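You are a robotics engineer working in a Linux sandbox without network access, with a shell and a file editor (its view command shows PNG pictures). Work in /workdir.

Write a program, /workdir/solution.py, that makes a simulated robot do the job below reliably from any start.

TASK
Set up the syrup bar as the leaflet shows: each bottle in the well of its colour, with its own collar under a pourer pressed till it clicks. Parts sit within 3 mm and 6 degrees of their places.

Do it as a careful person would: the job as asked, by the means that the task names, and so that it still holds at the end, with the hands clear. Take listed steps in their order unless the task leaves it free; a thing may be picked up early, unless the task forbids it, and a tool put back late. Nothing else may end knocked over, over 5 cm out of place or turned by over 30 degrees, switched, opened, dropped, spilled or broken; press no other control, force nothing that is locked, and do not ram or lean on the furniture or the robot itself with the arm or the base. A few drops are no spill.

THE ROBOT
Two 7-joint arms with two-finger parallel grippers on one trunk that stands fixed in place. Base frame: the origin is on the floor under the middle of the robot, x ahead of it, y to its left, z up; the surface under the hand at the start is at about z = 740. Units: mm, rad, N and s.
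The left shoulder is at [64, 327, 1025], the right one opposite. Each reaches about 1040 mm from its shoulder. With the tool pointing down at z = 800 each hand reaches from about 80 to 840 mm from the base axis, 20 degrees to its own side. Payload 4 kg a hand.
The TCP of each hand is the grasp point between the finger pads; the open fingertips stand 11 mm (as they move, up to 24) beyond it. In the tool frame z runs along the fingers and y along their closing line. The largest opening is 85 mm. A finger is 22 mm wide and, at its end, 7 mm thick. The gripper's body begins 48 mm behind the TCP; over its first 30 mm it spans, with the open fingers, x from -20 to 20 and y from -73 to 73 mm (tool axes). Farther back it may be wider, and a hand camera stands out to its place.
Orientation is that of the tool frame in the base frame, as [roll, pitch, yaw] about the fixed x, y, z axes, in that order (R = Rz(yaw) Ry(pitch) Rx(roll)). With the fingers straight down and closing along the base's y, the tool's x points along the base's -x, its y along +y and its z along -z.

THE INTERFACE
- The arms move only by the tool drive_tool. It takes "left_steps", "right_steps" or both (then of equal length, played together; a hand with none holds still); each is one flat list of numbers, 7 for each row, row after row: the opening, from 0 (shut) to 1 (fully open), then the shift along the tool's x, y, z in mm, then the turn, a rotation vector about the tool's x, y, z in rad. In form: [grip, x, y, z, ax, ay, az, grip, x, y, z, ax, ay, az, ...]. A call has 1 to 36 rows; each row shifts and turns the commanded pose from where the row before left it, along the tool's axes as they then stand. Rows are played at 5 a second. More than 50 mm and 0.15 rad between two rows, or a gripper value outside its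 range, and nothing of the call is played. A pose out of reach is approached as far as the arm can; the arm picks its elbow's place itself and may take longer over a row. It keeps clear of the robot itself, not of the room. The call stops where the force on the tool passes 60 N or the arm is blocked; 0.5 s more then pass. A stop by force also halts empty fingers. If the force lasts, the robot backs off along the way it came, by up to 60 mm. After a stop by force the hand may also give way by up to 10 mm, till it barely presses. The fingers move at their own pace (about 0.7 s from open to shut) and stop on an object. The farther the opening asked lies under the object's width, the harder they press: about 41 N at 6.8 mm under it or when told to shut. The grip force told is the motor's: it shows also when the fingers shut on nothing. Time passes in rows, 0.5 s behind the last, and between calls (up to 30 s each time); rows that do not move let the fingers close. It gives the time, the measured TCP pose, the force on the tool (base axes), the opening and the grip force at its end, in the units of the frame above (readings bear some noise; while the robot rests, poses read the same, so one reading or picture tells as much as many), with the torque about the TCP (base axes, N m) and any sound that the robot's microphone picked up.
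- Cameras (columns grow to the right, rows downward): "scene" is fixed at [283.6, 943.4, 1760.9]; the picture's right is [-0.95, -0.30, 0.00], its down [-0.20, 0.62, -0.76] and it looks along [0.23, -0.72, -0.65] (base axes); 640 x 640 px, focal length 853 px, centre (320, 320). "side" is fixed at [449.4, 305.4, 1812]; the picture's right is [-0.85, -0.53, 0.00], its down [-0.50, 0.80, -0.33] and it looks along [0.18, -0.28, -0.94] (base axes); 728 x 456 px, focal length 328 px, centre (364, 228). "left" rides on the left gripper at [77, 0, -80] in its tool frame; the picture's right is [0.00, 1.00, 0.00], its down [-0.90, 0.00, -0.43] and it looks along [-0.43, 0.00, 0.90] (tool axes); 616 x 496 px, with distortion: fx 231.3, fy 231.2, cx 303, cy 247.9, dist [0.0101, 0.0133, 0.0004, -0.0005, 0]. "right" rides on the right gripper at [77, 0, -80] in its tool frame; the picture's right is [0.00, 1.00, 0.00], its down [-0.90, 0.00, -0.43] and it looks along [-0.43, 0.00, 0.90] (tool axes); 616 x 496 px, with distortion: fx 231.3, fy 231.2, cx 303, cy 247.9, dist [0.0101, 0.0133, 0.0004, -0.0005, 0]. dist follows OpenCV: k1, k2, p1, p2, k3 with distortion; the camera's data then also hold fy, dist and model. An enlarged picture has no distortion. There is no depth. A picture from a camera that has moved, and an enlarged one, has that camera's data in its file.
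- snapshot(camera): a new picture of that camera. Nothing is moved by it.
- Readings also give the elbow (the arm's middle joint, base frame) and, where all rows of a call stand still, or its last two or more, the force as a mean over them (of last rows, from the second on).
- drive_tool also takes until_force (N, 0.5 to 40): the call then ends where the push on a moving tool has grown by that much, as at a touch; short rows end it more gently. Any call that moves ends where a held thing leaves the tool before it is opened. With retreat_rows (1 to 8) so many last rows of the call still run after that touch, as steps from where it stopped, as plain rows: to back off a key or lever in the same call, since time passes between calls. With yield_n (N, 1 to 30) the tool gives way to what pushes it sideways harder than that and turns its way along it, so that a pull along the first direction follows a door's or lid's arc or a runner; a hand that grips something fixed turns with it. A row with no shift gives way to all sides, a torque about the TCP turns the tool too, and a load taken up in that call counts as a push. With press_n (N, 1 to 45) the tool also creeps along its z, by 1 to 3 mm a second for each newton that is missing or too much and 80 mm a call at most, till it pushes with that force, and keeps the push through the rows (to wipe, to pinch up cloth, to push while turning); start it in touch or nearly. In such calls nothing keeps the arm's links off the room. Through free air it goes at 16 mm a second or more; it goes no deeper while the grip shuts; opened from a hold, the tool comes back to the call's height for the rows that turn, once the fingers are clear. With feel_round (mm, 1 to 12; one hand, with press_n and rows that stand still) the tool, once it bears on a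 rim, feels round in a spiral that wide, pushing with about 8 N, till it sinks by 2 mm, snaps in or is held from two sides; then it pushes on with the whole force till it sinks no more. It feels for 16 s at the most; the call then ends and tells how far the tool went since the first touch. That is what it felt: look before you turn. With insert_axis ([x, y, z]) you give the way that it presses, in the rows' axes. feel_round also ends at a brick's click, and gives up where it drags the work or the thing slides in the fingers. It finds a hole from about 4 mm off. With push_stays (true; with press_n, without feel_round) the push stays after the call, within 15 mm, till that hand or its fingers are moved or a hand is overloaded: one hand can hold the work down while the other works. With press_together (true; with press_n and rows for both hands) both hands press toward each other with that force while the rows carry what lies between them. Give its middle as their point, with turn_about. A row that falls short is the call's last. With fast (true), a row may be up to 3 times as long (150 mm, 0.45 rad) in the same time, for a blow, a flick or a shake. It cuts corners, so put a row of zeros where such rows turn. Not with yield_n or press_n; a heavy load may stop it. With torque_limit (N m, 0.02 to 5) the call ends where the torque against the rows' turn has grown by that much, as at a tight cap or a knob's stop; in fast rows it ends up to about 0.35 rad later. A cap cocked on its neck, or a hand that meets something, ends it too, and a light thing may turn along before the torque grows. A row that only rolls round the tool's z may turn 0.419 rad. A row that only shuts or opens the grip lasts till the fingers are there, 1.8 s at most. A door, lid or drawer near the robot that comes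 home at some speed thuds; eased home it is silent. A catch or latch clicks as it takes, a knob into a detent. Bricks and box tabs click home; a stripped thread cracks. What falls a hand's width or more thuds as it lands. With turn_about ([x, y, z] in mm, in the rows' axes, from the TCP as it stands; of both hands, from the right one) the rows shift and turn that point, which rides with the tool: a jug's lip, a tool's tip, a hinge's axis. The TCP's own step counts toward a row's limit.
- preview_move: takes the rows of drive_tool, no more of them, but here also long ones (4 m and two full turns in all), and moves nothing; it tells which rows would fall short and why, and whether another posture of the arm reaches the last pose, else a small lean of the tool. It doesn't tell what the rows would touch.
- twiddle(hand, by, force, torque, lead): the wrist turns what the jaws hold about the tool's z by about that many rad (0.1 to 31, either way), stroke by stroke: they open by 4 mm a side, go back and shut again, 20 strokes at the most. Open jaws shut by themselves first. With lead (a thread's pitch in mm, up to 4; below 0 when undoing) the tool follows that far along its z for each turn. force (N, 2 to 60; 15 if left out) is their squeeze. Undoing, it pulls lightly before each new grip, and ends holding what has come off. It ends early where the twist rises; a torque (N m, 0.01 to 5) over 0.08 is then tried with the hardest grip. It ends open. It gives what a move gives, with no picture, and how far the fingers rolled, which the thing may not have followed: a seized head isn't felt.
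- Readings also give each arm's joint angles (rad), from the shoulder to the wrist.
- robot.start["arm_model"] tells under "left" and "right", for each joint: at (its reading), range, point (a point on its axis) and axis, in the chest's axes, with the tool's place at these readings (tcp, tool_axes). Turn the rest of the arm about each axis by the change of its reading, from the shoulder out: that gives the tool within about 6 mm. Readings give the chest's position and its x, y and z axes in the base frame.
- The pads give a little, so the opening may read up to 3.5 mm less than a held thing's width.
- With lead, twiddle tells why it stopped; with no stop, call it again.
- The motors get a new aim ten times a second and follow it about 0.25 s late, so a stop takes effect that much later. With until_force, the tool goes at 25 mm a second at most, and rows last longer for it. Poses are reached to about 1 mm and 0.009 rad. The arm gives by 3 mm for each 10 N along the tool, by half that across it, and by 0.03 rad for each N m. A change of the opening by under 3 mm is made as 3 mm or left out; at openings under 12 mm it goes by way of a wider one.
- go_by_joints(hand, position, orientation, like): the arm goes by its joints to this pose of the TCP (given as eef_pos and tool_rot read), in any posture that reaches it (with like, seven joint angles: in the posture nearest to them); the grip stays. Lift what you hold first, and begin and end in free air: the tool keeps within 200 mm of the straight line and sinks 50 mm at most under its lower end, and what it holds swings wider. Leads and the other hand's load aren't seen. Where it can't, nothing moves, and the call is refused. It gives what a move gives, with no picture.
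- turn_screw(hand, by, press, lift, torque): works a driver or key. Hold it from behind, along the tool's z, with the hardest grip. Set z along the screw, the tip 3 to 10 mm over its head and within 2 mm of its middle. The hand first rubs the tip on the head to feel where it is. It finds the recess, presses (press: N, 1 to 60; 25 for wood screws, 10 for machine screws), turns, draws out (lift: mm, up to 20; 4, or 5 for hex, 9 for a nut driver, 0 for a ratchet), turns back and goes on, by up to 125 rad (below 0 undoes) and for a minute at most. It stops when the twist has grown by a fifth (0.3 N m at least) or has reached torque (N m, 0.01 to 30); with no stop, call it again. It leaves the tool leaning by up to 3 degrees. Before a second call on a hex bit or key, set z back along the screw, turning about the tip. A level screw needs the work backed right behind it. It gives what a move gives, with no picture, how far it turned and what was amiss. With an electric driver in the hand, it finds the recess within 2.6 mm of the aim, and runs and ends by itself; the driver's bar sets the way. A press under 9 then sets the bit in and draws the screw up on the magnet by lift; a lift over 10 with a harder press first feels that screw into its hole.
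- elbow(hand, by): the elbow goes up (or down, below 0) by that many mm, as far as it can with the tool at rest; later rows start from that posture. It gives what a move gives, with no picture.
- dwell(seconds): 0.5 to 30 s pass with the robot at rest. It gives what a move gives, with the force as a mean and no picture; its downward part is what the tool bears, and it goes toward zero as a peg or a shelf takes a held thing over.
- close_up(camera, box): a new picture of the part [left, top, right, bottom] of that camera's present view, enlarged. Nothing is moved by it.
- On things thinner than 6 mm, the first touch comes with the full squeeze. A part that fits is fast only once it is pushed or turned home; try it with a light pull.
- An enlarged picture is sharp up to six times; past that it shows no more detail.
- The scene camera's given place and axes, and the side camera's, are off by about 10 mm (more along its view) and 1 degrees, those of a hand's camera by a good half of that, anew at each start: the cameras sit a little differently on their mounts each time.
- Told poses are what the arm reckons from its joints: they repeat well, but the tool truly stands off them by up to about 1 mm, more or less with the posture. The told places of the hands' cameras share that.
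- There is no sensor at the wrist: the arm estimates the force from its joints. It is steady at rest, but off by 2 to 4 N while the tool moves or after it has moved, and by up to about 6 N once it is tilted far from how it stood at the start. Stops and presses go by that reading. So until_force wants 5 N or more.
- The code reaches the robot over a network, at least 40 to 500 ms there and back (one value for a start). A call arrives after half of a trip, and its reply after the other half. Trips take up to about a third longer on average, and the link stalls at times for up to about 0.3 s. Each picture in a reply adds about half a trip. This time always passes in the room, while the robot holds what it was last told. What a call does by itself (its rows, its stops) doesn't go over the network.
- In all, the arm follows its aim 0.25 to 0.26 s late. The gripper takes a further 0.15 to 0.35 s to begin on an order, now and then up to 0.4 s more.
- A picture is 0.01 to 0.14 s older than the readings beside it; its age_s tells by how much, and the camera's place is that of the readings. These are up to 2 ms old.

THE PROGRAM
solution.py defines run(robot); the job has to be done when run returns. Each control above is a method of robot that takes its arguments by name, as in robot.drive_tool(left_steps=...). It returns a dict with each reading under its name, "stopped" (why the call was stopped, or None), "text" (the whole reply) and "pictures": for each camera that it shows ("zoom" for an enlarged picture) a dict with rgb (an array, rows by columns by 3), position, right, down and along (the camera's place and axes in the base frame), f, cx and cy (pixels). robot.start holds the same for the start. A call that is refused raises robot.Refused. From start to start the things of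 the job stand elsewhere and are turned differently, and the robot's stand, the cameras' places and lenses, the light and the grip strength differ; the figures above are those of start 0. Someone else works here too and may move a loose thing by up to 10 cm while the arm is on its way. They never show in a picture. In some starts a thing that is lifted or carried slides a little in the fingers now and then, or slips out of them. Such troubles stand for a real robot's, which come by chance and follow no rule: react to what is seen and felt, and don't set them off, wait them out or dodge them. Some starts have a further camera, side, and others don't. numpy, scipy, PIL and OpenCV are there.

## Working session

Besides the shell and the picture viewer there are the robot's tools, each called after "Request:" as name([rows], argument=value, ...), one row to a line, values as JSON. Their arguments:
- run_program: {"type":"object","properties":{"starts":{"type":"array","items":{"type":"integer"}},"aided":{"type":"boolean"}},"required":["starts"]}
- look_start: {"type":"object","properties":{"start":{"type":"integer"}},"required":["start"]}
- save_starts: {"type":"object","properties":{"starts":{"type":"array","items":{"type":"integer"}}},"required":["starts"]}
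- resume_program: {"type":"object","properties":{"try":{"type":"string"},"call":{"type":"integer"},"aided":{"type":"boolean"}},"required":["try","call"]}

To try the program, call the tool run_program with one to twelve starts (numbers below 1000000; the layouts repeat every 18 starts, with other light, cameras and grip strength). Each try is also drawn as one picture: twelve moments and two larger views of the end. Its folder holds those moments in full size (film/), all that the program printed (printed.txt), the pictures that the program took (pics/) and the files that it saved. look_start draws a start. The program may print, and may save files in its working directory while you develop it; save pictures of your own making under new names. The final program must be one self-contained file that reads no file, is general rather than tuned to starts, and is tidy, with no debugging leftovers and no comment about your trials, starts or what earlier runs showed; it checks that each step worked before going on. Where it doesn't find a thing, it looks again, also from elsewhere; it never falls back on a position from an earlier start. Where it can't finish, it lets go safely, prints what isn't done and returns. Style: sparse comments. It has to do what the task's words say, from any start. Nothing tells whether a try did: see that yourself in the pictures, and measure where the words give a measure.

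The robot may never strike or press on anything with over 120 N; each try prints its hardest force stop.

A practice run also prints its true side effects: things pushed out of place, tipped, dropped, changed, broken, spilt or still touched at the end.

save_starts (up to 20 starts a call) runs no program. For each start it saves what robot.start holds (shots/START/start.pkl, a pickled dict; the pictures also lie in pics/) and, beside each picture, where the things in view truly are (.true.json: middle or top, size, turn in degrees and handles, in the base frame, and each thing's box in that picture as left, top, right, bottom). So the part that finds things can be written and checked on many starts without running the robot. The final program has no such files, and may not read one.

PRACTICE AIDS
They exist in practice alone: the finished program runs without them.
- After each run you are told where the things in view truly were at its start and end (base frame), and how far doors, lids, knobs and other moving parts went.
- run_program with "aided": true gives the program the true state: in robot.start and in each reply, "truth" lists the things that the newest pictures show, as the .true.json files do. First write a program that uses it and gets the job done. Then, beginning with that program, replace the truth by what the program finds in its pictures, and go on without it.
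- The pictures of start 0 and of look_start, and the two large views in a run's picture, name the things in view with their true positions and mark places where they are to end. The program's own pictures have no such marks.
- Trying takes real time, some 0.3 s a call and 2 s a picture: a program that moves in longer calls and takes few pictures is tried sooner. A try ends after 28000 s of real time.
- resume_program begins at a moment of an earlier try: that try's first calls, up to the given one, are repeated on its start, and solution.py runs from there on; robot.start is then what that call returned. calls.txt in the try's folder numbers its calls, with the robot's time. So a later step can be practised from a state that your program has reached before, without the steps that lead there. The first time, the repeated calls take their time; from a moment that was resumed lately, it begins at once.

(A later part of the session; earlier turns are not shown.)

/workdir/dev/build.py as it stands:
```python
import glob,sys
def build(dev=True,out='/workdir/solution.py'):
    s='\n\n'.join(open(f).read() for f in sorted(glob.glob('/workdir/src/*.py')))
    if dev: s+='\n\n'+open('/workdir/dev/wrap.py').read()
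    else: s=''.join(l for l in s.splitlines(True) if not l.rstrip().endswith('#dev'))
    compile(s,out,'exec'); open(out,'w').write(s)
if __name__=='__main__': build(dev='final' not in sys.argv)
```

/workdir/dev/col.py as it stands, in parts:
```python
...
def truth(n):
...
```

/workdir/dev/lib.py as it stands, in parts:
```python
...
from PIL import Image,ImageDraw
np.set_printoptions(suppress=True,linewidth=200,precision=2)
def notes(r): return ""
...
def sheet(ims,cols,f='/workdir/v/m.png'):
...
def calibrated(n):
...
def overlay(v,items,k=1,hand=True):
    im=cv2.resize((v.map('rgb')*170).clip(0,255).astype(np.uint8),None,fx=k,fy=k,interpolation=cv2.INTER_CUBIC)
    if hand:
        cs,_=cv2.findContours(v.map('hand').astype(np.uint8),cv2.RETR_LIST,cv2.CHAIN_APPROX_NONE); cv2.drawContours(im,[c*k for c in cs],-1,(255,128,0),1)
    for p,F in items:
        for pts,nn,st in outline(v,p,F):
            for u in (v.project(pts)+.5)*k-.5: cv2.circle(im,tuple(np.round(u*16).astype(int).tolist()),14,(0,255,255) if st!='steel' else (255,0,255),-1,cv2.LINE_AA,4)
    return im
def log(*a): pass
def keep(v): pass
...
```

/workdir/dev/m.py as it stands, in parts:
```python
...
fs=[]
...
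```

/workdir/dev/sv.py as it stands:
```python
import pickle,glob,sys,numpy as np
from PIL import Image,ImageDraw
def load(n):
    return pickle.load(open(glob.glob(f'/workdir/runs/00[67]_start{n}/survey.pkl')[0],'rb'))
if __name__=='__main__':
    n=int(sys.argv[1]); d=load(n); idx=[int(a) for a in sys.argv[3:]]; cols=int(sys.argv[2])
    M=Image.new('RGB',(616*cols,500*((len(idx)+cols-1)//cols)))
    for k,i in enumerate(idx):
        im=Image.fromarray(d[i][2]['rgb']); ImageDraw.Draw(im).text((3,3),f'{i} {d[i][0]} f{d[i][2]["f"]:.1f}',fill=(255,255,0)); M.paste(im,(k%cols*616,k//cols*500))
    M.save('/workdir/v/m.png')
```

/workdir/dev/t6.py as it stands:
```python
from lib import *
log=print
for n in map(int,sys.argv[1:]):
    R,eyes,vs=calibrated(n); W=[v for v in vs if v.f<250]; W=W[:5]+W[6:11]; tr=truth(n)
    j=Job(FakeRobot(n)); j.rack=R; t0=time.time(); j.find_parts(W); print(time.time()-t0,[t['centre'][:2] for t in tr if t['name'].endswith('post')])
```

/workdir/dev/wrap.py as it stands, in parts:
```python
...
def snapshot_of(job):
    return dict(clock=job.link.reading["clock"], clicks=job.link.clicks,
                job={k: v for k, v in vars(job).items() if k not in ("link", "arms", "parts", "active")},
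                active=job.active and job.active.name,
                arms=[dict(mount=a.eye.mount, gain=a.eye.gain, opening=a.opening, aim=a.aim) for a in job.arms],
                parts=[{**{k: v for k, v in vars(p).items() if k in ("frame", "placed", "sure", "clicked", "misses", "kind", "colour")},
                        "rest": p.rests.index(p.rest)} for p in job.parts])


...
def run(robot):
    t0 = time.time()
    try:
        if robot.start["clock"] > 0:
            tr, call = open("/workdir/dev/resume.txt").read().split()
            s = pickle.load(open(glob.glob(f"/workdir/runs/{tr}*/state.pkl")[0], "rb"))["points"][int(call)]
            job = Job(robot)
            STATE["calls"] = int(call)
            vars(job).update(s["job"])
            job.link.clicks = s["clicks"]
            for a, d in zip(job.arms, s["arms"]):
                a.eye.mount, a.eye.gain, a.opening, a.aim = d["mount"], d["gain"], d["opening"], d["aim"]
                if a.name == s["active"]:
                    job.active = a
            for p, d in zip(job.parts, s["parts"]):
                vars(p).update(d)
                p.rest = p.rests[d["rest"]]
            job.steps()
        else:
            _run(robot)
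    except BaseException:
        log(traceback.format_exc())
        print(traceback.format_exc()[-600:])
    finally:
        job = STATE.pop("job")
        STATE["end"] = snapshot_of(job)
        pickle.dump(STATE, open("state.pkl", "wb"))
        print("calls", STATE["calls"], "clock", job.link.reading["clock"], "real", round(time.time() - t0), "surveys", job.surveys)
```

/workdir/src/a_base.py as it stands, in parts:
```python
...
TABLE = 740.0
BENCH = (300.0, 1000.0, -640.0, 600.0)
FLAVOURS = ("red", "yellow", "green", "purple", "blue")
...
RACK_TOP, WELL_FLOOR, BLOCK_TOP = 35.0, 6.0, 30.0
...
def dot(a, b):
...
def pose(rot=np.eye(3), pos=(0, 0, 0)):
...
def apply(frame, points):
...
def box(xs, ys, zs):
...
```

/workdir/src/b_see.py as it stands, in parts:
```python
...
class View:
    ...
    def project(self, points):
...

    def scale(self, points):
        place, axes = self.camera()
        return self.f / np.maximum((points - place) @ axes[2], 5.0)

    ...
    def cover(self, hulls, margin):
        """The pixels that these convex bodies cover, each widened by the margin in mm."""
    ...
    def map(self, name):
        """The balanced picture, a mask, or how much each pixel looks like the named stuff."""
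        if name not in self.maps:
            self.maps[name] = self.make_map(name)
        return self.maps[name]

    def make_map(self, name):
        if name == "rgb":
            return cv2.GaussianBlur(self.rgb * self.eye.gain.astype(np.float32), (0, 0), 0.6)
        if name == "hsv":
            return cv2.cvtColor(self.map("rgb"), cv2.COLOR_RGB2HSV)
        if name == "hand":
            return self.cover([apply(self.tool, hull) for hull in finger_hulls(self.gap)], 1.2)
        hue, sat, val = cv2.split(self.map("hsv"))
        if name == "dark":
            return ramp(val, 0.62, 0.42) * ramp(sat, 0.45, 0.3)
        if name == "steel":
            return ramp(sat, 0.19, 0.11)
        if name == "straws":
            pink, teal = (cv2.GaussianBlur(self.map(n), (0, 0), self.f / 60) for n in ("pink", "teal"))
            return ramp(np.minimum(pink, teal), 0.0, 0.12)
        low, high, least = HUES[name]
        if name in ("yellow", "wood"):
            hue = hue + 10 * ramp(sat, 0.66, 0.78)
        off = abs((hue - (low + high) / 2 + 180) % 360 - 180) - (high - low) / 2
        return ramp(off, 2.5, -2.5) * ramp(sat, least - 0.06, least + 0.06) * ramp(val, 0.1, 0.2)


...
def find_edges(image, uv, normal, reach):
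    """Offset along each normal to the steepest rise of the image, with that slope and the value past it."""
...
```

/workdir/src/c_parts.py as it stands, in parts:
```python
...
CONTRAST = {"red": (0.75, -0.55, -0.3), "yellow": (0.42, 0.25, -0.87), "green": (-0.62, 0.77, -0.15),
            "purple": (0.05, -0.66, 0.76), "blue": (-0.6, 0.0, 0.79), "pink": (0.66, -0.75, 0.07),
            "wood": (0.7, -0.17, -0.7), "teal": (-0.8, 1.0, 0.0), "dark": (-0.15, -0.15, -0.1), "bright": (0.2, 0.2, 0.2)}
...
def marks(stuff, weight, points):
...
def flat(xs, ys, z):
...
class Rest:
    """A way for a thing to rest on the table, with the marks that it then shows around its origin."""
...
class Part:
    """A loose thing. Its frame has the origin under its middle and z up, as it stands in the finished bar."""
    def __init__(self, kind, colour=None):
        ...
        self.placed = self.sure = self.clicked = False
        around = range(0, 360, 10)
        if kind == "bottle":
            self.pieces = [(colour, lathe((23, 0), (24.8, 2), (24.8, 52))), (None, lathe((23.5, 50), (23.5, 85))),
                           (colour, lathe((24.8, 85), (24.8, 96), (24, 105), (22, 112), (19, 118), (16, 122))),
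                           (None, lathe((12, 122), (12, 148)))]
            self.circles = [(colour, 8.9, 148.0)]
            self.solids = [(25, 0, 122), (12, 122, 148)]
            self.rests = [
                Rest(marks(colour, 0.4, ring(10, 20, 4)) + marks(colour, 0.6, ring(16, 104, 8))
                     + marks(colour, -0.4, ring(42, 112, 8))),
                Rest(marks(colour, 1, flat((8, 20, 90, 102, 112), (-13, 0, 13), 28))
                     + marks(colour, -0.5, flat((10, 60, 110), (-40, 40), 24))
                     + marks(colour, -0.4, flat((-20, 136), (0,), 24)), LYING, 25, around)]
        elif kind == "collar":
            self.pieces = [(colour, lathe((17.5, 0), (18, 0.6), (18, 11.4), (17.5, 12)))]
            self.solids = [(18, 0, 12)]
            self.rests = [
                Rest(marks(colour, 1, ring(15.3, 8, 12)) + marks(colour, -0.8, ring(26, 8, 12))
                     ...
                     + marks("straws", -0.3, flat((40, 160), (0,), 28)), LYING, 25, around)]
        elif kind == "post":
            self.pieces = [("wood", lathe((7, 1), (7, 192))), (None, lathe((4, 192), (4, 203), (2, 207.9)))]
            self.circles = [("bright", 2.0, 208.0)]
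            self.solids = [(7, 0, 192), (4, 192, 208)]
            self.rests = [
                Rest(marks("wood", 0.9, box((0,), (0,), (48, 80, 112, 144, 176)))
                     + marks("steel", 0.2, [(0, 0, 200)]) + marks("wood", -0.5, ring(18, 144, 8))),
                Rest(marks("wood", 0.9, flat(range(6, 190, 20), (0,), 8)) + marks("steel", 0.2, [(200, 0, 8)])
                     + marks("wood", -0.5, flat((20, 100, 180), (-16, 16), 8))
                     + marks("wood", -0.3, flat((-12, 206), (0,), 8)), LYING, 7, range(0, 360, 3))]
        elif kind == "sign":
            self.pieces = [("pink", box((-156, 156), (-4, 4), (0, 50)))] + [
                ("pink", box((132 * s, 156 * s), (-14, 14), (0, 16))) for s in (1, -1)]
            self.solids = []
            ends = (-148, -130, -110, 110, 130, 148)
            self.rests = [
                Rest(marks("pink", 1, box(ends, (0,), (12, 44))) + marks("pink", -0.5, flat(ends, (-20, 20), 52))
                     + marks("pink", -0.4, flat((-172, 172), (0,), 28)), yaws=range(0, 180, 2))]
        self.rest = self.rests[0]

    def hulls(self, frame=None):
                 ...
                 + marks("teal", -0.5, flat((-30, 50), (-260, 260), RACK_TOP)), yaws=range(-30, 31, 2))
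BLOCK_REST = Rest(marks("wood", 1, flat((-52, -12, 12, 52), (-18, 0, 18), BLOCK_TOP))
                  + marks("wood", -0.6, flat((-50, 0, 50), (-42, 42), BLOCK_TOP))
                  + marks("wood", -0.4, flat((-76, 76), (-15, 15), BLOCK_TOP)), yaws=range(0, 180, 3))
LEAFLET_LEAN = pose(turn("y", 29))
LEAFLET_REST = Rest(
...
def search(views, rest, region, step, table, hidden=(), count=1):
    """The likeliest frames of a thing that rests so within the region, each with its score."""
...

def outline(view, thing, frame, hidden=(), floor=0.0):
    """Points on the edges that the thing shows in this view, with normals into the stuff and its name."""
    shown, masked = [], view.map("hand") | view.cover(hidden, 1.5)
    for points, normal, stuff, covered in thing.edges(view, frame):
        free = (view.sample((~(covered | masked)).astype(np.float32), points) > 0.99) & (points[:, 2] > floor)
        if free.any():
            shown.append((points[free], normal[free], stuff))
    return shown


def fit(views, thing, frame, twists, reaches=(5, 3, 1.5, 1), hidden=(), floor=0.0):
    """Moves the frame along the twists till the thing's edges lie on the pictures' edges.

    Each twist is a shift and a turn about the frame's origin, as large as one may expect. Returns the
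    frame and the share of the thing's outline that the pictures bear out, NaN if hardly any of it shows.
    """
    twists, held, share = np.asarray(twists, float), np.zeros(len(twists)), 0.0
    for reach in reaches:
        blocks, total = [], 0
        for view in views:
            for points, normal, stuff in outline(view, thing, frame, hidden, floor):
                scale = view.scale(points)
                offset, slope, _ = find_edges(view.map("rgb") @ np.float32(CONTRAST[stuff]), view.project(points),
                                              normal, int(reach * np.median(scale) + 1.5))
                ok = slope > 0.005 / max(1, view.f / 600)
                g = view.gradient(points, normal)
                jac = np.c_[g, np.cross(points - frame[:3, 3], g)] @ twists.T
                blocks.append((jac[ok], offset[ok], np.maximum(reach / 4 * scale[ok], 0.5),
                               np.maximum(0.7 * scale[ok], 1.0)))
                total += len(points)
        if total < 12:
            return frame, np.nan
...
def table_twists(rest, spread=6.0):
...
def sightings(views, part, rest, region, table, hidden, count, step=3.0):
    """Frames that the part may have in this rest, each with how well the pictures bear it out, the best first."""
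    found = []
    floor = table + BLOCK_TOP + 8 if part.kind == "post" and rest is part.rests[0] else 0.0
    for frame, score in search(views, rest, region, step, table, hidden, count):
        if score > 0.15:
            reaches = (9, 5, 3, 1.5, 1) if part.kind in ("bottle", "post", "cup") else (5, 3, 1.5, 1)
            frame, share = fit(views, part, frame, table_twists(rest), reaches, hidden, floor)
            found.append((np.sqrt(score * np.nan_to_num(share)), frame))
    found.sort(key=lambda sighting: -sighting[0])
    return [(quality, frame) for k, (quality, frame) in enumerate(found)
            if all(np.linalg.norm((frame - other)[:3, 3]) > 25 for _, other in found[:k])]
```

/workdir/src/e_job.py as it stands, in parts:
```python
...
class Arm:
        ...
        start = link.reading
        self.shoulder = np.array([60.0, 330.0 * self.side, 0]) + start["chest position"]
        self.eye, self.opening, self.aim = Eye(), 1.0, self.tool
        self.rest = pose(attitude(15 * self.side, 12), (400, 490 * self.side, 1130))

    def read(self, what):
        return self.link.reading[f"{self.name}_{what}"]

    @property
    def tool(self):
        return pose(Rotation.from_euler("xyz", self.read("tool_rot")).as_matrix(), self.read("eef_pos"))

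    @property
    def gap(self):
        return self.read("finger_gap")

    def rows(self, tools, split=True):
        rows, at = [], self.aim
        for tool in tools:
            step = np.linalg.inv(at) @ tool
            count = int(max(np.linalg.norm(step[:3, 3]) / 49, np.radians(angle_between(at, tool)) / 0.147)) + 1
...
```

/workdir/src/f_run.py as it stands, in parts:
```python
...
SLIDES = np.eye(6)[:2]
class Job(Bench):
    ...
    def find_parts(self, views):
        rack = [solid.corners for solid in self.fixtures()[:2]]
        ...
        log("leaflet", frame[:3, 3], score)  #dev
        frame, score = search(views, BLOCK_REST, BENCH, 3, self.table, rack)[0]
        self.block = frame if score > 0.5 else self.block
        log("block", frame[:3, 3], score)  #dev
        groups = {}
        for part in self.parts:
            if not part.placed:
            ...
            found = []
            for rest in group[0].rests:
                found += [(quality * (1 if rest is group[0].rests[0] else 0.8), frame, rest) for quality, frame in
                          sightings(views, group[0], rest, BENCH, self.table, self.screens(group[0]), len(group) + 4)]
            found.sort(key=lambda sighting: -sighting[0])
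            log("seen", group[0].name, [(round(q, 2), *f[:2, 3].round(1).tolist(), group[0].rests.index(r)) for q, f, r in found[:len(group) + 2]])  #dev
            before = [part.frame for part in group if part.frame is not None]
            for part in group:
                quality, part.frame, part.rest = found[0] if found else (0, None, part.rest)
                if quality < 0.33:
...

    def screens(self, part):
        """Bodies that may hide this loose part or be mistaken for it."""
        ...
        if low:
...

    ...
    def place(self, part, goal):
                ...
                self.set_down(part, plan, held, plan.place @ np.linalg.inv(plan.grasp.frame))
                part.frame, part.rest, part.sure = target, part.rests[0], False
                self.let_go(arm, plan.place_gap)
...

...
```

```bash
cd /workdir && python3 - <<'E'
p='src/c_parts.py'; s=open(p).read()
s=s.replace('''def outline(view, thing, frame, hidden=(), floor=0.0):''','''def outline(view, thing, frame, masked, floor=0.0):''')
s=s.replace('''    shown, masked = [], view.map("hand") | view.cover(hidden, 1.5)
''','''    shown = []
''')
s=s.replace('''    for reach in reaches:
        blocks, total = [], 0
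        for view in views:
            for points, normal, stuff in outline(view, thing, frame, hidden, floor):
                scale = view.scale(points)
                offset, slope, _ = find_edges(view.map("rgb") @ np.float32(CONTRAST[stuff]), view.project(points),
                                              normal, int(reach * np.median(scale) + 1.5))''','''    views = [view for view in views if view.faces(frame[:3, 3])]
    masks = [view.map("hand") | view.cover(hidden, 1.5) for view in views]
    for reach in reaches:
        blocks, total = [], 0
        for view, masked in zip(views, masks):
            for points, normal, stuff in outline(view, thing, frame, masked, floor):
                scale = view.scale(points)
                offset, slope, _ = find_edges(view.map(CONTRAST[stuff]), view.project(points), normal,
                                              int(reach * np.median(scale) + 1.5))''')
open(p,'w').write(s)
p='src/b_see.py'; s=open(p).read()
s=s.replace('''        if name == "hsv":''','''        if isinstance(name, tuple):
            return self.map("rgb") @ np.float32(name)
        if name == "hsv":''')
s=s.replace('"""The balanced picture, a mask, or how much each pixel looks like the named stuff."""','"""The balanced picture, a mix of its channels, a mask, or how much each pixel looks like the named stuff."""')
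s=s.replace('''    def scale(self, points):''','''    def faces(self, point):
        return dot(point - self.place, self.axes[2]) > 40

    def scale(self, points):''')
open(p,'w').write(s)
p='dev/lib.py'; s=open(p).read()
s=s.replace("in outline(v,p,F):","in outline(v,p,F,v.map('hand')):").replace("def log(*a): pass","VERBOSE=[0]\ndef log(*a):\n    if VERBOSE[0]: print(*a)")
s=s.replace("precision=2)","precision=2,legacy='1.25')")
open(p,'w').write(s)
E
python3 dev/build.py; cd dev; sed -i 's/^log=print/VERBOSE[0]=1/' t6.py; python3 t6.py 0 7 2 15 | grep -E "post|\]\]$"; python3 t6.py 13
```

```text
seen post [(0.76, 761.7, -429.9, 0), (0.42, 846.9, 589.2, 0), (0.35, 659.4, 603.3, 1), (0.28, 846.3, 599.0, 1)]
11.39236044883728 [[696.0, -419.0], [761.0, -429.0]]
seen post [(0.7, 651.4, -427.8, 0), (0.46, 850.6, 593.3, 0), (0.44, 399.5, 581.6, 0), (0.35, 857.4, 600.7, 1)]
10.900143384933472 [[651.0, -428.0], [717.0, -430.0]]
seen post [(0.71, 633.1, -461.7, 0), (0.45, 398.2, 579.6, 0), (0.34, 653.6, 602.6, 1), (0.32, 860.6, 600.3, 0)]
11.087950944900513 [[633.0, -462.0], [698.0, -449.0]]
seen post [(0.67, 614.2, -484.7, 0), (0.41, 839.1, 602.3, 1), (0.32, 853.4, 597.7, 0), (0.21, 464.0, 584.9, 0)]
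10.977513313293457 [[614.0, -484.0], [673.0, -454.0]]
leaflet [ 888.  -110.   740.4] 1.4328811168670654
block [ 657.  -463.   740.4] 0.8077857494354248
seen red bottle [(0.74, 702.0, 270.5, 0), (0.18, 887.9, 602.4, 1), (0.18, 963.8, 605.8, 1)]
seen yellow bottle [(0.65, 628.4, 384.1, 0), (0.22, 650.8, 49.6, 1), (0.22, 539.2, 92.7, 1)]
seen green bottle [(0.71, 834.9, 384.0, 0), (0.36, 829.8, 360.6, 1), (0.27, 852.5, 470.9, 1)]
seen purple bottle [(0.55, 816.4, 140.8, 0), (0.16, 842.3, 236.5, 1), (0.12, 871.8, 226.8, 1)]
seen blue bottle [(0.61, 476.5, -25.4, 0), (0.22, 638.2, -59.2, 1), (0.18, 548.1, -109.7, 1)]
seen cup [(0.85, 467.8, -191.0, 0), (0.29, 897.0, -227.8, 0), (0.26, 896.3, -198.4, 0)]
seen post [(0.66, 625.8, -451.4, 0), (0.58, 686.5, -477.1, 0), (0.48, 853.4, 592.9, 0), (0.43, 400.9, 574.4, 0)]
seen sign [(0.79, 797.4, -310.5, 0), (0.21, 883.3, -103.0, 0)]
seen red collar [(0.87, 466.1, -117.3, 0), (0.37, 466.7, -124.1, 1), (0.29, 894.0, 601.4, 1)]
seen yellow collar [(0.92, 555.9, 91.8, 0), (0.26, 556.9, 90.8, 1), (0.15, 549.0, 120.2, 0)]
seen green collar [(0.85, 829.6, 230.2, 0), (0.27, 824.0, 225.0, 1), (0.15, 819.3, 202.5, 0)]
seen purple collar [(0.79, 615.2, 219.4, 0), (0.32, 612.6, 210.8, 1), (0.15, 606.0, 192.0, 0)]
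seen blue collar [(0.87, 592.7, -14.3, 0), (0.29, 590.7, -14.0, 1), (0.23, 621.8, -9.9, 0)]
seen pourer [(0.93, 543.2, 138.8, 0), (0.86, 612.8, -329.7, 0), (0.85, 434.5, 187.1, 0), (0.75, 656.3, -355.1, 0), (0.65, 520.9, -115.3, 1), (0.51, 527.6, -102.5, 0), (0.48, 537.4, 143.8, 1)]
11.04824686050415 [[626.0, -451.0], [687.0, -477.0]]
```

```bash
cd /workdir/dev && cat > t7.py <<'E'
from lib import *
ims=[]
for n,c in ((13,(525,-110)),):
    R,eyes,vs=calibrated(n); T=R[2,3]; W=[v for v in vs if v.f<250]; W=W[:5]+W[6:11]; tr=truth(n)
    p=Part('pourer')
    for rest in p.rests:
      F,s=search(W,rest,(c[0]-30,c[0]+30,c[1]-30,c[1]+30),3,T)[0]; G,sh=fit(W,p,F,table_twists(rest)); print(F[:2,3],s,G[:2,3],sh)
      for v in [W[i] for i in (2,4,7,9)]:
        im=overlay(v,[(p,G)],4); cc=(v.project(np.array([*c,750]))*4).astype(int).clip(150,[2464-150,2000-150]); ims.append(im[cc[1]-150:cc[1]+150,cc[0]-150:cc[0]+150])
    for v in [W[i] for i in (2,4,7,9)]:
        im=cv2.resize(np.dstack([v.map('dark'),v.map('steel'),v.map('hand')]).astype(np.float32)*255,None,fx=4,fy=4); cc=(v.project(np.array([*c,750]))*4).astype(int).clip(150,[2464-150,2000-150]); ims.append(im[cc[1]-150:cc[1]+150,cc[0]-150:cc[0]+150])
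sheet(ims,4)
E
python3 t7.py
```

```text
[ 531. -104.] 0.5274458527565002 [ 527.8 -102.5] 0.46883468834688347
[ 522. -116.] 0.7097043991088867 [ 521.   -115.31] 0.9230769230769231
```

View /workdir/v/m.png

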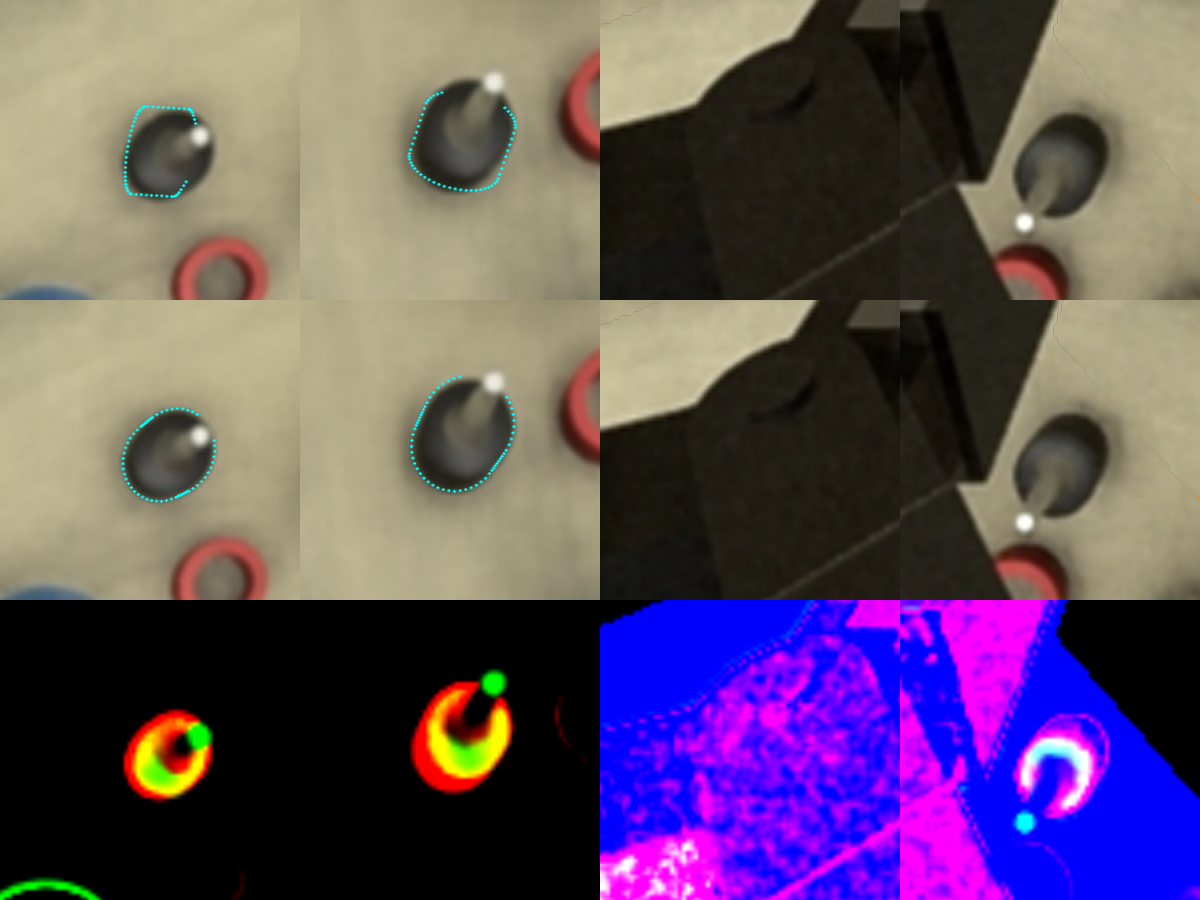

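```bash
cd /workdir && python3 - <<'E'
p='src/c_parts.py'; s=open(p).read()
a=s.index('            self.rests = [\n                Rest(marks("wood", 0.9, box'); b=s.index('                Rest(marks("wood", 0.9, flat(')
s=s[:a]+'            self.rests = [\n                Rest([]),\n'+s[b:]
a=s.index("BLOCK_REST"); b=s.index("LEAFLET_LEAN = pose")
s=s[:a]+s[b:]
s=s.replace('''        self.rest = self.rests[0]
''','''        elif kind == "block":
            self.pieces = [("wood", box((-60, 60), (-25, 25), (0, BLOCK_TOP)))]
            self.rests = [
                Rest(marks("wood", 1, flat((-52, -12, 12, 52), (-18, 0, 18), BLOCK_TOP))
                     + marks("wood", -0.6, flat((-50, 0, 50), (-42, 42), BLOCK_TOP))
                     + marks("wood", -0.4, flat((-76, 76), (-15, 15), BLOCK_TOP)), yaws=range(0, 180, 3))]
        self.rest = self.rests[0]
''')
s=s.replace('''    floor = table + BLOCK_TOP + 8 if part.kind == "post" and rest is part.rests[0] else 0.0
''','')
s=s.replace('("bottle", "post", "cup") else','("bottle", "block", "cup") else').replace("reaches, hidden, floor)\n            found","reaches, hidden)\n            found")
open(p,'w').write(s)
p='src/f_run.py'; s=open(p).read()
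s=s.replace('''        frame, score = search(views, BLOCK_REST, BENCH, 3, self.table, rack)[0]
        self.block = frame if score > 0.5 else self.block
        log("block", frame[:3, 3], score)  #dev
''','''        block = Part("block")
        for quality, frame in sightings(views, block, block.rest, BENCH, self.table, rack, 3)[:1]:
            self.block = frame if quality > 0.45 else self.block
            log("block", frame[:3, 3], quality)  #dev
''')
s=s.replace('''                found += [(quality * (1 if rest is group[0].rests[0] else 0.8), frame, rest) for quality, frame in
                          sightings(views, group[0], rest, BENCH, self.table, self.screens(group[0]), len(group) + 4)]
''','''                seen = (sightings(views, group[0], rest, BENCH, self.table, self.screens(group[0]), len(group) + 4)
                        if rest.marks else self.posts_in_block(views, group[0]))
                found += [(quality, frame, rest) for quality, frame in seen]
''')
s=s.replace('''    def screens(self, part):''','''    def posts_in_block(self, views, post):
        for hole in apply(self.block, [(33, 0, 0), (-33, 0, 0)]) if self.block is not None else ():
            frame, share = fit(views, post, pose(pos=hole), 1.5 * SLIDES, (2.5, 1.5, 1), floor=hole[2] + BLOCK_TOP + 8)
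            yield 1.3 * np.nan_to_num(share), frame

    def screens(self, part):''')
open(p,'w').write(s)
p='src/a_base.py'; s=open(p).read()
s=s.replace("BENCH = (300.0, 1000.0, -640.0, 600.0)","BENCH = (300.0, 1000.0, -640.0, 560.0)")
open(p,'w').write(s)
E
python3 dev/build.py; cd dev;  (python3 t6.py $(seq 0 8) > /tmp/a.txt & python3 t6.py $(seq 9 17) > /tmp/b.txt; wait); cat /tmp/a.txt /tmp/b.txt | grep -E "post|\]\]$|block" | paste - - - | cut -c1-230
```

```text
block [ 728.73 -424.9   739.92] 0.8164924910983061	seen post [(0.69, 761.6, -429.5, 0), (0.46, 696.3, -419.4, 0), (0.21, 863.5, -641.3, 1), (0.14, 766.6, 552.5, 1)]	12.031421422958374 [[696.0, -419.0], [761.0, -429.0]]
block [ 735.47 -369.19  740.47] 0.8169254198519166	seen post [(0.76, 703.1, -364.2, 0), (0.73, 768.0, -375.0, 0), (0.36, 453.4, -603.1, 1), (0.18, 310.8, -599.1, 1)]	11.323533296585083 [[703.0, -364.0], [768.0, -375.0]]
block [ 665.53 -455.6   739.7 ] 0.802750003957093	seen post [(0.93, 632.9, -461.6, 0), (0.4, 697.9, -448.7, 0), (0.16, 848.1, 560.5, 1), (0.09, 767.1, 560.7, 1)]	11.939307451248169 [[633.0, -462.0], [698.0, -449.0]]
block [ 668.92 -532.54  740.23] 0.7456620361183517	seen post [(0.81, 698.7, -546.3, 0), (0.64, 639.4, -517.7, 0), (0.16, 865.5, 562.3, 1), (0.11, 903.9, 560.5, 1)]	11.473928213119507 [[639.0, -518.0], [699.0, -546.0]]
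block [ 647.56 -459.2   740.18] 0.8239968700856184	seen post [(0.7, 615.6, -449.7, 0), (0.5, 679.0, -467.9, 0), (0.17, 844.6, 562.8, 1), (0.12, 299.9, -571.1, 1)]	11.600744009017944 [[615.0, -449.0], [679.0, -468.0]]
block [ 634.15 -346.78  739.5 ] 0.7426201594090829	seen post [(0.75, 605.0, -362.6, 0), (0.74, 663.0, -331.1, 0), (0.12, 300.1, -599.3, 1), (0.12, 692.0, -600.8, 1)]	12.253334522247314 [[605.0, -363.0], [663.0, -331.0]]
block [ 580.76 -462.58  740.13] 0.7800386948688649	seen post [(0.87, 547.2, -461.5, 0), (0.72, 613.5, -463.8, 0), (0.23, 809.3, 541.3, 1), (0.18, 861.7, 559.6, 1)]	11.252443552017212 [[547.0, -461.0], [613.0, -463.0]]
block [ 684.77 -429.53  740.03] 0.8326695591392409	seen post [(0.68, 717.3, -430.4, 0), (0.6, 651.3, -427.7, 0), (0.28, 824.1, 562.4, 1), (0.13, 858.7, 561.3, 1)]	11.557376146316528 [[651.0, -428.0], [717.0, -430.0]]
block [ 533.2  -409.9   739.92] 0.7995844713311313	seen post [(0.78, 561.0, -391.5, 0), (0.7, 506.6, -429.0, 0), (0.41, 867.6, 553.7, 1), (0.4, 691.2, 552.9, 1)]	11.397186040878296 [[507.0, -427.0], [561.0, -390.0]]
block [ 573.72 -484.78  740.09] 0.7556315028157092	seen post [(1.0, 540.4, -483.7, 0), (0.82, 606.4, -485.7, 0), (0.38, 838.3, 556.4, 1), (0.37, 558.7, 553.3, 1)]	11.886895418167114 [[540.0, -484.0], [606.0, -485.0]]
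block [ 672.02 -516.5   739.89] 0.7865122614869814	seen post [(0.89, 641.1, -527.5, 0), (0.71, 703.3, -504.6, 0), (0.41, 843.1, 561.2, 1), (0.37, 870.5, 555.7, 1)]	11.825314044952393 [[642.0, -527.0], [704.0, -505.0]]
block [ 649.3  -413.66  739.91] 0.7806447185322501	seen post [(0.83, 616.8, -419.8, 0), (0.58, 681.6, -407.3, 0), (0.38, 393.1, -652.7, 1), (0.37, 423.9, -652.8, 1)]	11.646426439285278 [[616.0, -420.0], [681.0, -407.0]]
block [ 664.84 -395.32  740.49] 0.8094213510353933	seen post [(0.78, 631.7, -398.3, 0), (0.62, 697.8, -394.1, 0), (0.36, 838.4, 569.5, 1), (0.15, 888.7, 558.0, 1)]	11.54495096206665 [[631.0, -398.0], [697.0, -393.0]]
block [ 656.36 -465.07  740.4 ] 0.8289305932175246	seen post [(0.69, 625.8, -451.4, 0), (0.6, 686.5, -477.3, 0), (0.37, 837.9, 570.4, 1), (0.11, 770.9, 560.1, 1)]	12.66963791847229 [[626.0, -451.0], [687.0, -477.0]]
block [ 569.33 -430.31  739.65] 0.8121846222737844	seen post [(0.8, 538.1, -420.1, 0), (0.8, 600.8, -440.2, 0), (0.32, 836.3, 568.8, 1), (0.11, 758.2, 560.7, 1)]	11.389208793640137 [[538.0, -421.0], [601.0, -441.0]]
block [ 643.59 -469.46  740.69] 0.8173413413338508	seen post [(0.94, 614.1, -484.7, 0), (0.6, 673.1, -454.2, 0), (0.23, 814.7, 549.6, 1), (0.11, 790.3, 560.7, 1)]	11.197639226913452 [[614.0, -484.0], [673.0, -454.0]]
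block [ 721.65 -466.91  740.33] 0.8198865492323818	seen post [(0.71, 753.1, -456.9, 0), (0.69, 690.1, -476.8, 0), (0.23, 827.6, 562.6, 1), (0.15, 781.0, -641.3, 1)]	11.477218389511108 [[691.0, -477.0], [753.0, -457.0]]
block [ 717.32 -377.16  739.91] 0.8496497675982833	seen post [(0.83, 745.9, -361.5, 0), (0.63, 688.8, -394.1, 0), (0.24, 797.8, -615.6, 1), (0.24, 704.0, -618.9, 1)]	10.996634483337402 [[689.0, -394.0], [746.0, -360.0]]
```

Request:
run_program(starts=[0])

```text
start 0: the program crashed; ended at 65 s after 46 calls; force stops 0; side effects: none; picture: runs/013_start0/film.png
truly, at the start (base frame, mm): red syrup bottle middle [592.0, 401.0, 814.0], turned 172.0 degrees; red collar middle [406.0, -26.0, 746.0], turned -107.0 degrees; yellow syrup bottle middle [726.0, 210.0, 814.0], turned -117.0 degrees; yellow collar middle [513.0, 179.0, 746.0], turned -40.0 degrees; green syrup bottle middle [682.0, 332.0, 814.0], turned -12.0 degrees; green collar middle [544.0, 64.0, 746.0], turned 39.0 degrees; purple syrup bottle middle [598.0, 209.0, 814.0], turned -128.0 degrees; purple collar middle [428.0, -114.0, 746.0], turned 27.0 degrees; blue syrup bottle middle [485.0, 279.0, 814.0], turned 131.0 degrees; blue collar middle [395.0, -188.0, 746.0], turned -6.0 degrees; white straw cup middle [382.0, -409.0, 800.0], turned 101.0 degrees; sign post middle [696.0, -419.0, 844.0], turned -99.0 degrees; sign post middle [761.0, -429.0, 844.0], turned -99.0 degrees; pink sign middle [595.0, -324.0, 765.0], turned 179.0 degrees; black pourer middle [526.0, -8.0, 756.0], turned -109.0 degrees; black pourer middle [797.0, 91.0, 756.0], turned -11.0 degrees
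truly, at the end (base frame, mm): red syrup bottle middle [592.0, 401.0, 814.0], turned 172.0 degrees; red collar middle [406.0, -26.0, 746.0], turned -107.0 degrees; yellow syrup bottle middle [726.0, 210.0, 814.0], turned -117.0 degrees; yellow collar middle [513.0, 179.0, 746.0], turned -40.0 degrees; green syrup bottle middle [682.0, 332.0, 814.0], turned -12.0 degrees; green collar middle [544.0, 64.0, 746.0], turned 39.0 degrees; purple syrup bottle middle [598.0, 209.0, 814.0], turned -128.0 degrees; purple collar middle [428.0, -114.0, 746.0], turned 27.0 degrees; blue syrup bottle middle [485.0, 279.0, 814.0], turned 131.0 degrees; blue collar middle [395.0, -188.0, 746.0], turned -6.0 degrees; white straw cup middle [382.0, -409.0, 800.0], turned 101.0 degrees; sign post middle [696.0, -419.0, 844.0], turned -99.0 degrees; sign post middle [761.0, -429.0, 844.0], turned -99.0 degrees; pink sign middle [595.0, -324.0, 765.0], turned 179.0 degrees; black pourer middle [526.0, -8.0, 756.0], turned -109.0 degrees; black pourer middle [797.0, 91.0, 756.0], turned -11.0 degrees
~~~~~~~~~~~~~^^
  File "solution.py", line 1396, in work
    self.steps()
    ~~~~~~~~~~^^
  File "solution.py", line 1401, in steps
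    checkpoint(self)  #dev
    ~~~~~~~~~~^^^^^^
  File "solution.py", line 1459, in checkpoint
    STATE["points"][STATE["calls"]] = pickle.loads(pickle.dumps(snapshot_of(job)))
                                                                ~~~~~~~~~~~^^^^^
  File "solution.py", line 1455, in snapshot_of
    "rest": p.rests.index(p.rest)} for p in job.parts])
            ~~~~~~~~~~~~~^^^^^^^^
ValueError: <<run_path>.Rest object at 0x7fd5560c5b50> is not in list

Traceback (most recent call last):
  File "solution.py", line 1499, in run
    STATE["end"] = snapshot_of(job)
                   ~~~~~~~~~~~^^^^^
  File "solution.py", line 1455, in snapshot_of
    "rest": p.rests.index(p.rest)} for p in job.parts])
            ~~~~~~~~~~~~~^^^^^^^^
ValueError: <<run_path>.Rest object at 0x7fd5560c5b50> is not in list
```

```bash
cd /workdir && python3 - <<'E'
p='src/c_parts.py'; s=open(p).read()
s=s.replace('''        self.rest = self.rests[0]
''','''
    @property
    def rest(self):
        return min(self.rests, key=lambda rest: 0 if self.frame is None else abs(rest.frame[2, 2] - self.frame[2, 2]))
''')
open(p,'w').write(s)
p='src/f_run.py'; s=open(p).read()
s=s.replace("part.frame, part.rest, part.sure = target, part.rests[0], False","part.frame, part.sure = target, False")
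s=s.replace('''                seen = (sightings(views, group[0], rest, BENCH, self.table, self.screens(group[0]), len(group) + 4)
                        if rest.marks else self.posts_in_block(views, group[0]))
                found += [(quality, frame, rest) for quality, frame in seen]
''','''                found += (sightings(views, group[0], rest, BENCH, self.table, self.screens(group[0]), len(group) + 4)
                          if rest.marks else self.posts_in_block(views, group[0]))
''')
s=s.replace("*f[:2, 3].round(1).tolist(), group[0].rests.index(r)) for q, f, r in","*f[:2, 3].round(1).tolist(), round(f[2, 2])) for q, f in")
s=s.replace("quality, part.frame, part.rest = found[0] if found else (0, None, part.rest)","quality, part.frame = found[0] if found else (0, None)")
s=s.replace("yield 1.3 * np.nan_to_num(share), frame","yield 1.5 * np.nan_to_num(share), frame")
open(p,'w').write(s)
p='dev/wrap.py'; s=open(p).read()
s=s.replace('''parts=[{**{k: v for k, v in vars(p).items() if k in ("frame", "placed", "sure", "clicked", "misses", "kind", "colour")},
                        "rest": p.rests.index(p.rest)} for p in job.parts])''','''parts=[{k: v for k, v in vars(p).items() if k not in ("pieces", "circles", "solids", "rests")} for p in job.parts])''')
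s=s.replace('''                p.rest = p.rests[d["rest"]]
''','')
s=s.replace("print(traceback.format_exc()[-600:])","print(traceback.format_exc()[-300:])")
open(p,'w').write(s)
E
python3 dev/build.py; wc src/*; cut -c1-220 runs/013*/log.txt | head -48
```

```text
   69   301  2186 src/a_base.py
  230  1526 11626 src/b_see.py
  237  1676 13769 src/c_parts.py
  239  1822 13029 src/d_plan.py
  241  1440 12764 src/e_job.py
  403  2425 21765 src/f_run.py
 1419  9190 75139 total
1   left 2 {} at [ 397.5  231.  1110.2] [-180.    -0.2    0. ] err [-0.2 -0.3  0.2] F [-0.2, -0.1, -0.8] gap 85.2 q [128. -21.  89.  91.  21.  89. 140.] ["left joints allow a turn about the tool's z of: [1.222, -5.934]"]
3   right 2 {} at [ 449.5  -96.4 1110. ] [180.   0.   0.] err [-0.1  0.2  0. ] F [1.8, -0.3, 1.7] gap 85.2 q [ 16.  21. -24.  70.   8.  90. 142.] ["right joints allow a turn about the tool's z of: [5.934, -0.698]"]
6   left 5 {} at [ 399.2  419.4 1120.6] [-0.1 14.9  0.1] err [-0.8 -0.6  0.6] F [0.4, 1.1, -0.3] gap 85.2 q [  5.  -6.  21. 100.  -2.  71.  17.] ["left joints allow a turn about the tool's z of: [2.793, -3.316]"]
9   left 8 {} at [ 620.   469.1 1129.8] [-0.3 19.8 -0.3] err [ 0.  -0.9 -0.2] F [0.2, 0.8, -1.6] gap 85.2 q [ -3.  23.  23.  67. -18.  74.  26.] ["left joints allow a turn about the tool's z of: [2.793, -3.84]"]
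12   left 13 {} at [ 399.2   89.8 1120.2] [-0.  14.9 -0.1] err [-0.8 -0.2  0.2] F [0.2, 1.5, -0.5] gap 85.2 q [ 43.   5.   1.  89.  10.  75. -44.] ["left joints allow a turn about the tool's z of: [3.84, -2.269]"]
15   left 11 {} at [ 719.6  149.9 1069.8] [-15.1  30.    0.1] err [-0.4 -0.1 -0.2] F [-1.2, 2.0, -1.1] gap 85.2 q [17. 31.  4. 67. -3. 51.  2.] ["left joints allow a turn about the tool's z of: [3.491, -3.491]"]
16 rack [678. -60. 740.] 0.8937621116638184
18   left 15 {} at [ 637.6   49.7 1000. ] [-99.9  20.1  -0.2] err [-0.4 -0.3  0. ] F [-0.2, 1.5, 1.7] gap 85.2 q [  8.  49. -23.  46.  -2.  83.  77.] ["left joints allow a turn about the tool's z of: [1.92, -4.712]"]
22   left 27 {} at [ 617.9    0.3 1000.5] [69.8  7.9 -0.1] err [-0.1  0.3  0.5] F [-0.3, 1.3, 0.1] gap 85.2 q [ 39.  55.  22.  28. -10. 100. -97.] ["left joints allow a turn about the tool's z of: [4.887, -1.396]"]
26   left 16 {} at [ 400.2  490.3 1130.1] [15.1 11.9  0.1] err [0.2 0.3 0.1] F [0.0, -0.2, -0.5] gap 85.2 q [ 9. -1. 36. 93. -2. 76. 12.] ["left joints allow a turn about the tool's z of: [2.793, -3.142]"]
28   right 5 {} at [ 401.  -419.2 1120.1] [-0.1 15.  -0.4] err [1.  0.8 0.1] F [-0.7, 0.8, 0.1] gap 85.2 q [ -7.  -6.  10. 100.  -3.  71.  18.] ["right joints allow a turn about the tool's z of: [3.316, -2.793]"]
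31   right 8 {} at [ 620.8 -469.5 1129.9] [-0.1 20.1 -0.3] err [ 0.8  0.5 -0.1] F [0.4, -0.2, 0.8] gap 85.2 q [-12.  22.   8.  67. -10.  72.  21.] ["right joints allow a turn about the tool's z of: [3.665, -2.967]"]
34   right 13 {} at [ 400.1  -89.4 1118.8] [-0.  15.  -0.1] err [ 0.1  0.6 -1.2] F [1.0, -0.6, 0.4] gap 85.2 q [ 31.   6. -13.  89.  12.  75. -46.] ["right joints allow a turn about the tool's z of: [2.269, -3.84]"]
37   right 11 {} at [ 720.7 -149.6 1068.5] [15.1 30.  -0.3] err [ 0.7  0.4 -1.5] F [-1.0, -0.3, 0.4] gap 85.2 q [ 10.  32. -10.  67.   8.  52.  -6.] ["right joints allow a turn about the tool's z of: [3.491, -3.491]"]
40   right 15 {} at [ 638.3 -169.6  999.5] [100.1  20.    0.3] err [ 0.3  0.4 -0.5] F [1.9, -0.1, -0.4] gap 85.2 q [-10.  48. -38.  53.   8.  83.  82.] ["right joints allow a turn about the tool's z of: [4.887, -1.92]"]
44   right 27 {} at [ 618.1 -120.4  999.6] [-70.2   8.1  -0. ] err [ 0.1 -0.4 -0.4] F [0.7, -0.7, 0.5] gap 85.2 q [ 30.  43.  13.  53.  -1.  85. -91.] ["right joints allow a turn about the tool's z of: [1.745, -5.061]"]
46 calibrated [679.7 -50.1 739.8] 0.025432079800792033 0.991703056768559 [array([-3. , -0.7,  2.4, -0.9, 10.8,  0.5]), array([ 4.3, -2.2, -4.6, -6.4,  3.4, -5.7])] [0 1 2 3 4] [0.6 1.  0.7 0.6 0.8]
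46 leaflet [896.  -34.  739.8] 1.2701857089996338
46 block [ 728.8 -424.7  739.8] 0.814323992177782
46 seen red bottle [(0.65, 591.6, 401.8, 0), (0.25, 627.1, 481.0, 1), (0.2, 591.2, 492.2, 1)]
46 seen yellow bottle [(0.68, 725.8, 208.8, 0), (0.22, 577.7, -32.2, 1), (0.21, 526.3, 63.0, 1)]
46 seen green bottle [(0.64, 681.8, 332.4, 0), (0.31, 671.8, 310.7, 1), (0.27, 632.1, 83.0, 1)]
46 seen purple bottle [(0.44, 599.3, 209.7, 0), (0.18, 646.6, 4.2, 1), (0.16, 559.4, 336.1, 1)]
46 seen blue bottle [(0.7, 484.7, 280.1, 0), (0.31, 487.1, 256.1, 1), (0.25, 643.8, -54.9, 1)]
46 seen cup [(0.33, 888.8, -174.9, 1), (0.23, 891.3, -129.6, 0), (0.2, 879.5, -160.7, 0)]
46 seen post [(0.72, 762.0, -429.1, 0), (0.49, 696.2, -420.2, 0), (0.13, 815.0, 560.3, 1), (0.08, 299.6, -565.4, 1)]
46 seen sign [(0.79, 594.4, -323.8, 0)]
46 seen red collar [(0.86, 405.9, -25.8, 0), (0.28, 420.3, -26.0, 1), (0.15, 384.5, -8.1, 1)]
46 seen yellow collar [(0.91, 512.3, 179.3, 0), (0.32, 515.5, 176.2, 1), (0.17, 505.8, 208.0, 0)]
46 seen green collar [(0.86, 543.7, 64.0, 0), (0.3, 547.9, 62.0, 1), (0.15, 540.3, 35.2, 0)]
46 seen purple collar [(0.76, 427.3, -114.1, 0), (0.26, 429.4, -124.2, 1), (0.14, 420.6, -86.2, 0)]
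46 seen blue collar [(0.76, 394.6, -188.2, 0), (0.34, 390.4, -187.5, 1), (0.15, 421.3, -178.1, 0)]
46 seen pourer [(0.87, 805.0, -65.4, 0), (0.86, 851.4, -162.3, 0), (0.81, 533.2, 14.2, 0), (0.81, 566.4, -250.7, 0), (0.74, 773.2, 95.0, 0), (0.61, 529.6, 4.4, 1), (0.56, 843.1, -161.9, 1)]
46 Traceback (most recent call last):
  File "solution.py", line 1493, in run
    _run(robot)
    ~~~~^^^^^^^
  File "solution.py", line 1427, in run
    Job(robot).work()
    ~~~~~~~~~~~~~~~^^
  File "solution.py", line 1396, in work
    self.steps()
    ~~~~~~~~~~^^
  File "solution.py", line 1401, in steps
    checkpoint(self)  #dev
    ~~~~~~~~~~^^^^^^
  File "solution.py", line 1459, in checkpoint
    STATE["points"][STATE["calls"]] = pickle.loads(pickle.dumps(snapshot_of(job)))
```

```bash
cd /workdir && ls runs/013*/pics | head -30 | tr '\n' ' '; python3 dev/m.py 13 3 616 29 32 35
```

```text
000_left.json 000_left.png 000_right.json 000_right.png 000_scene.json 000_scene.png 000_side.json 000_side.png 009_zoom.json 009_zoom.png 012_zoom.json 012_zoom.png 016_zoom.json 016_zoom.png 019_zoom.json 019_zoom.png 023_zoom.json 023_zoom.png 024_zoom.json 024_zoom.png 028_zoom.json 028_zoom.png 029_zoom.json 029_zoom.png 035_zoom.json 035_zoom.png 038_zoom.json 038_zoom.png 042_zoom.json 042_zoom.png (1848, 500)
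```

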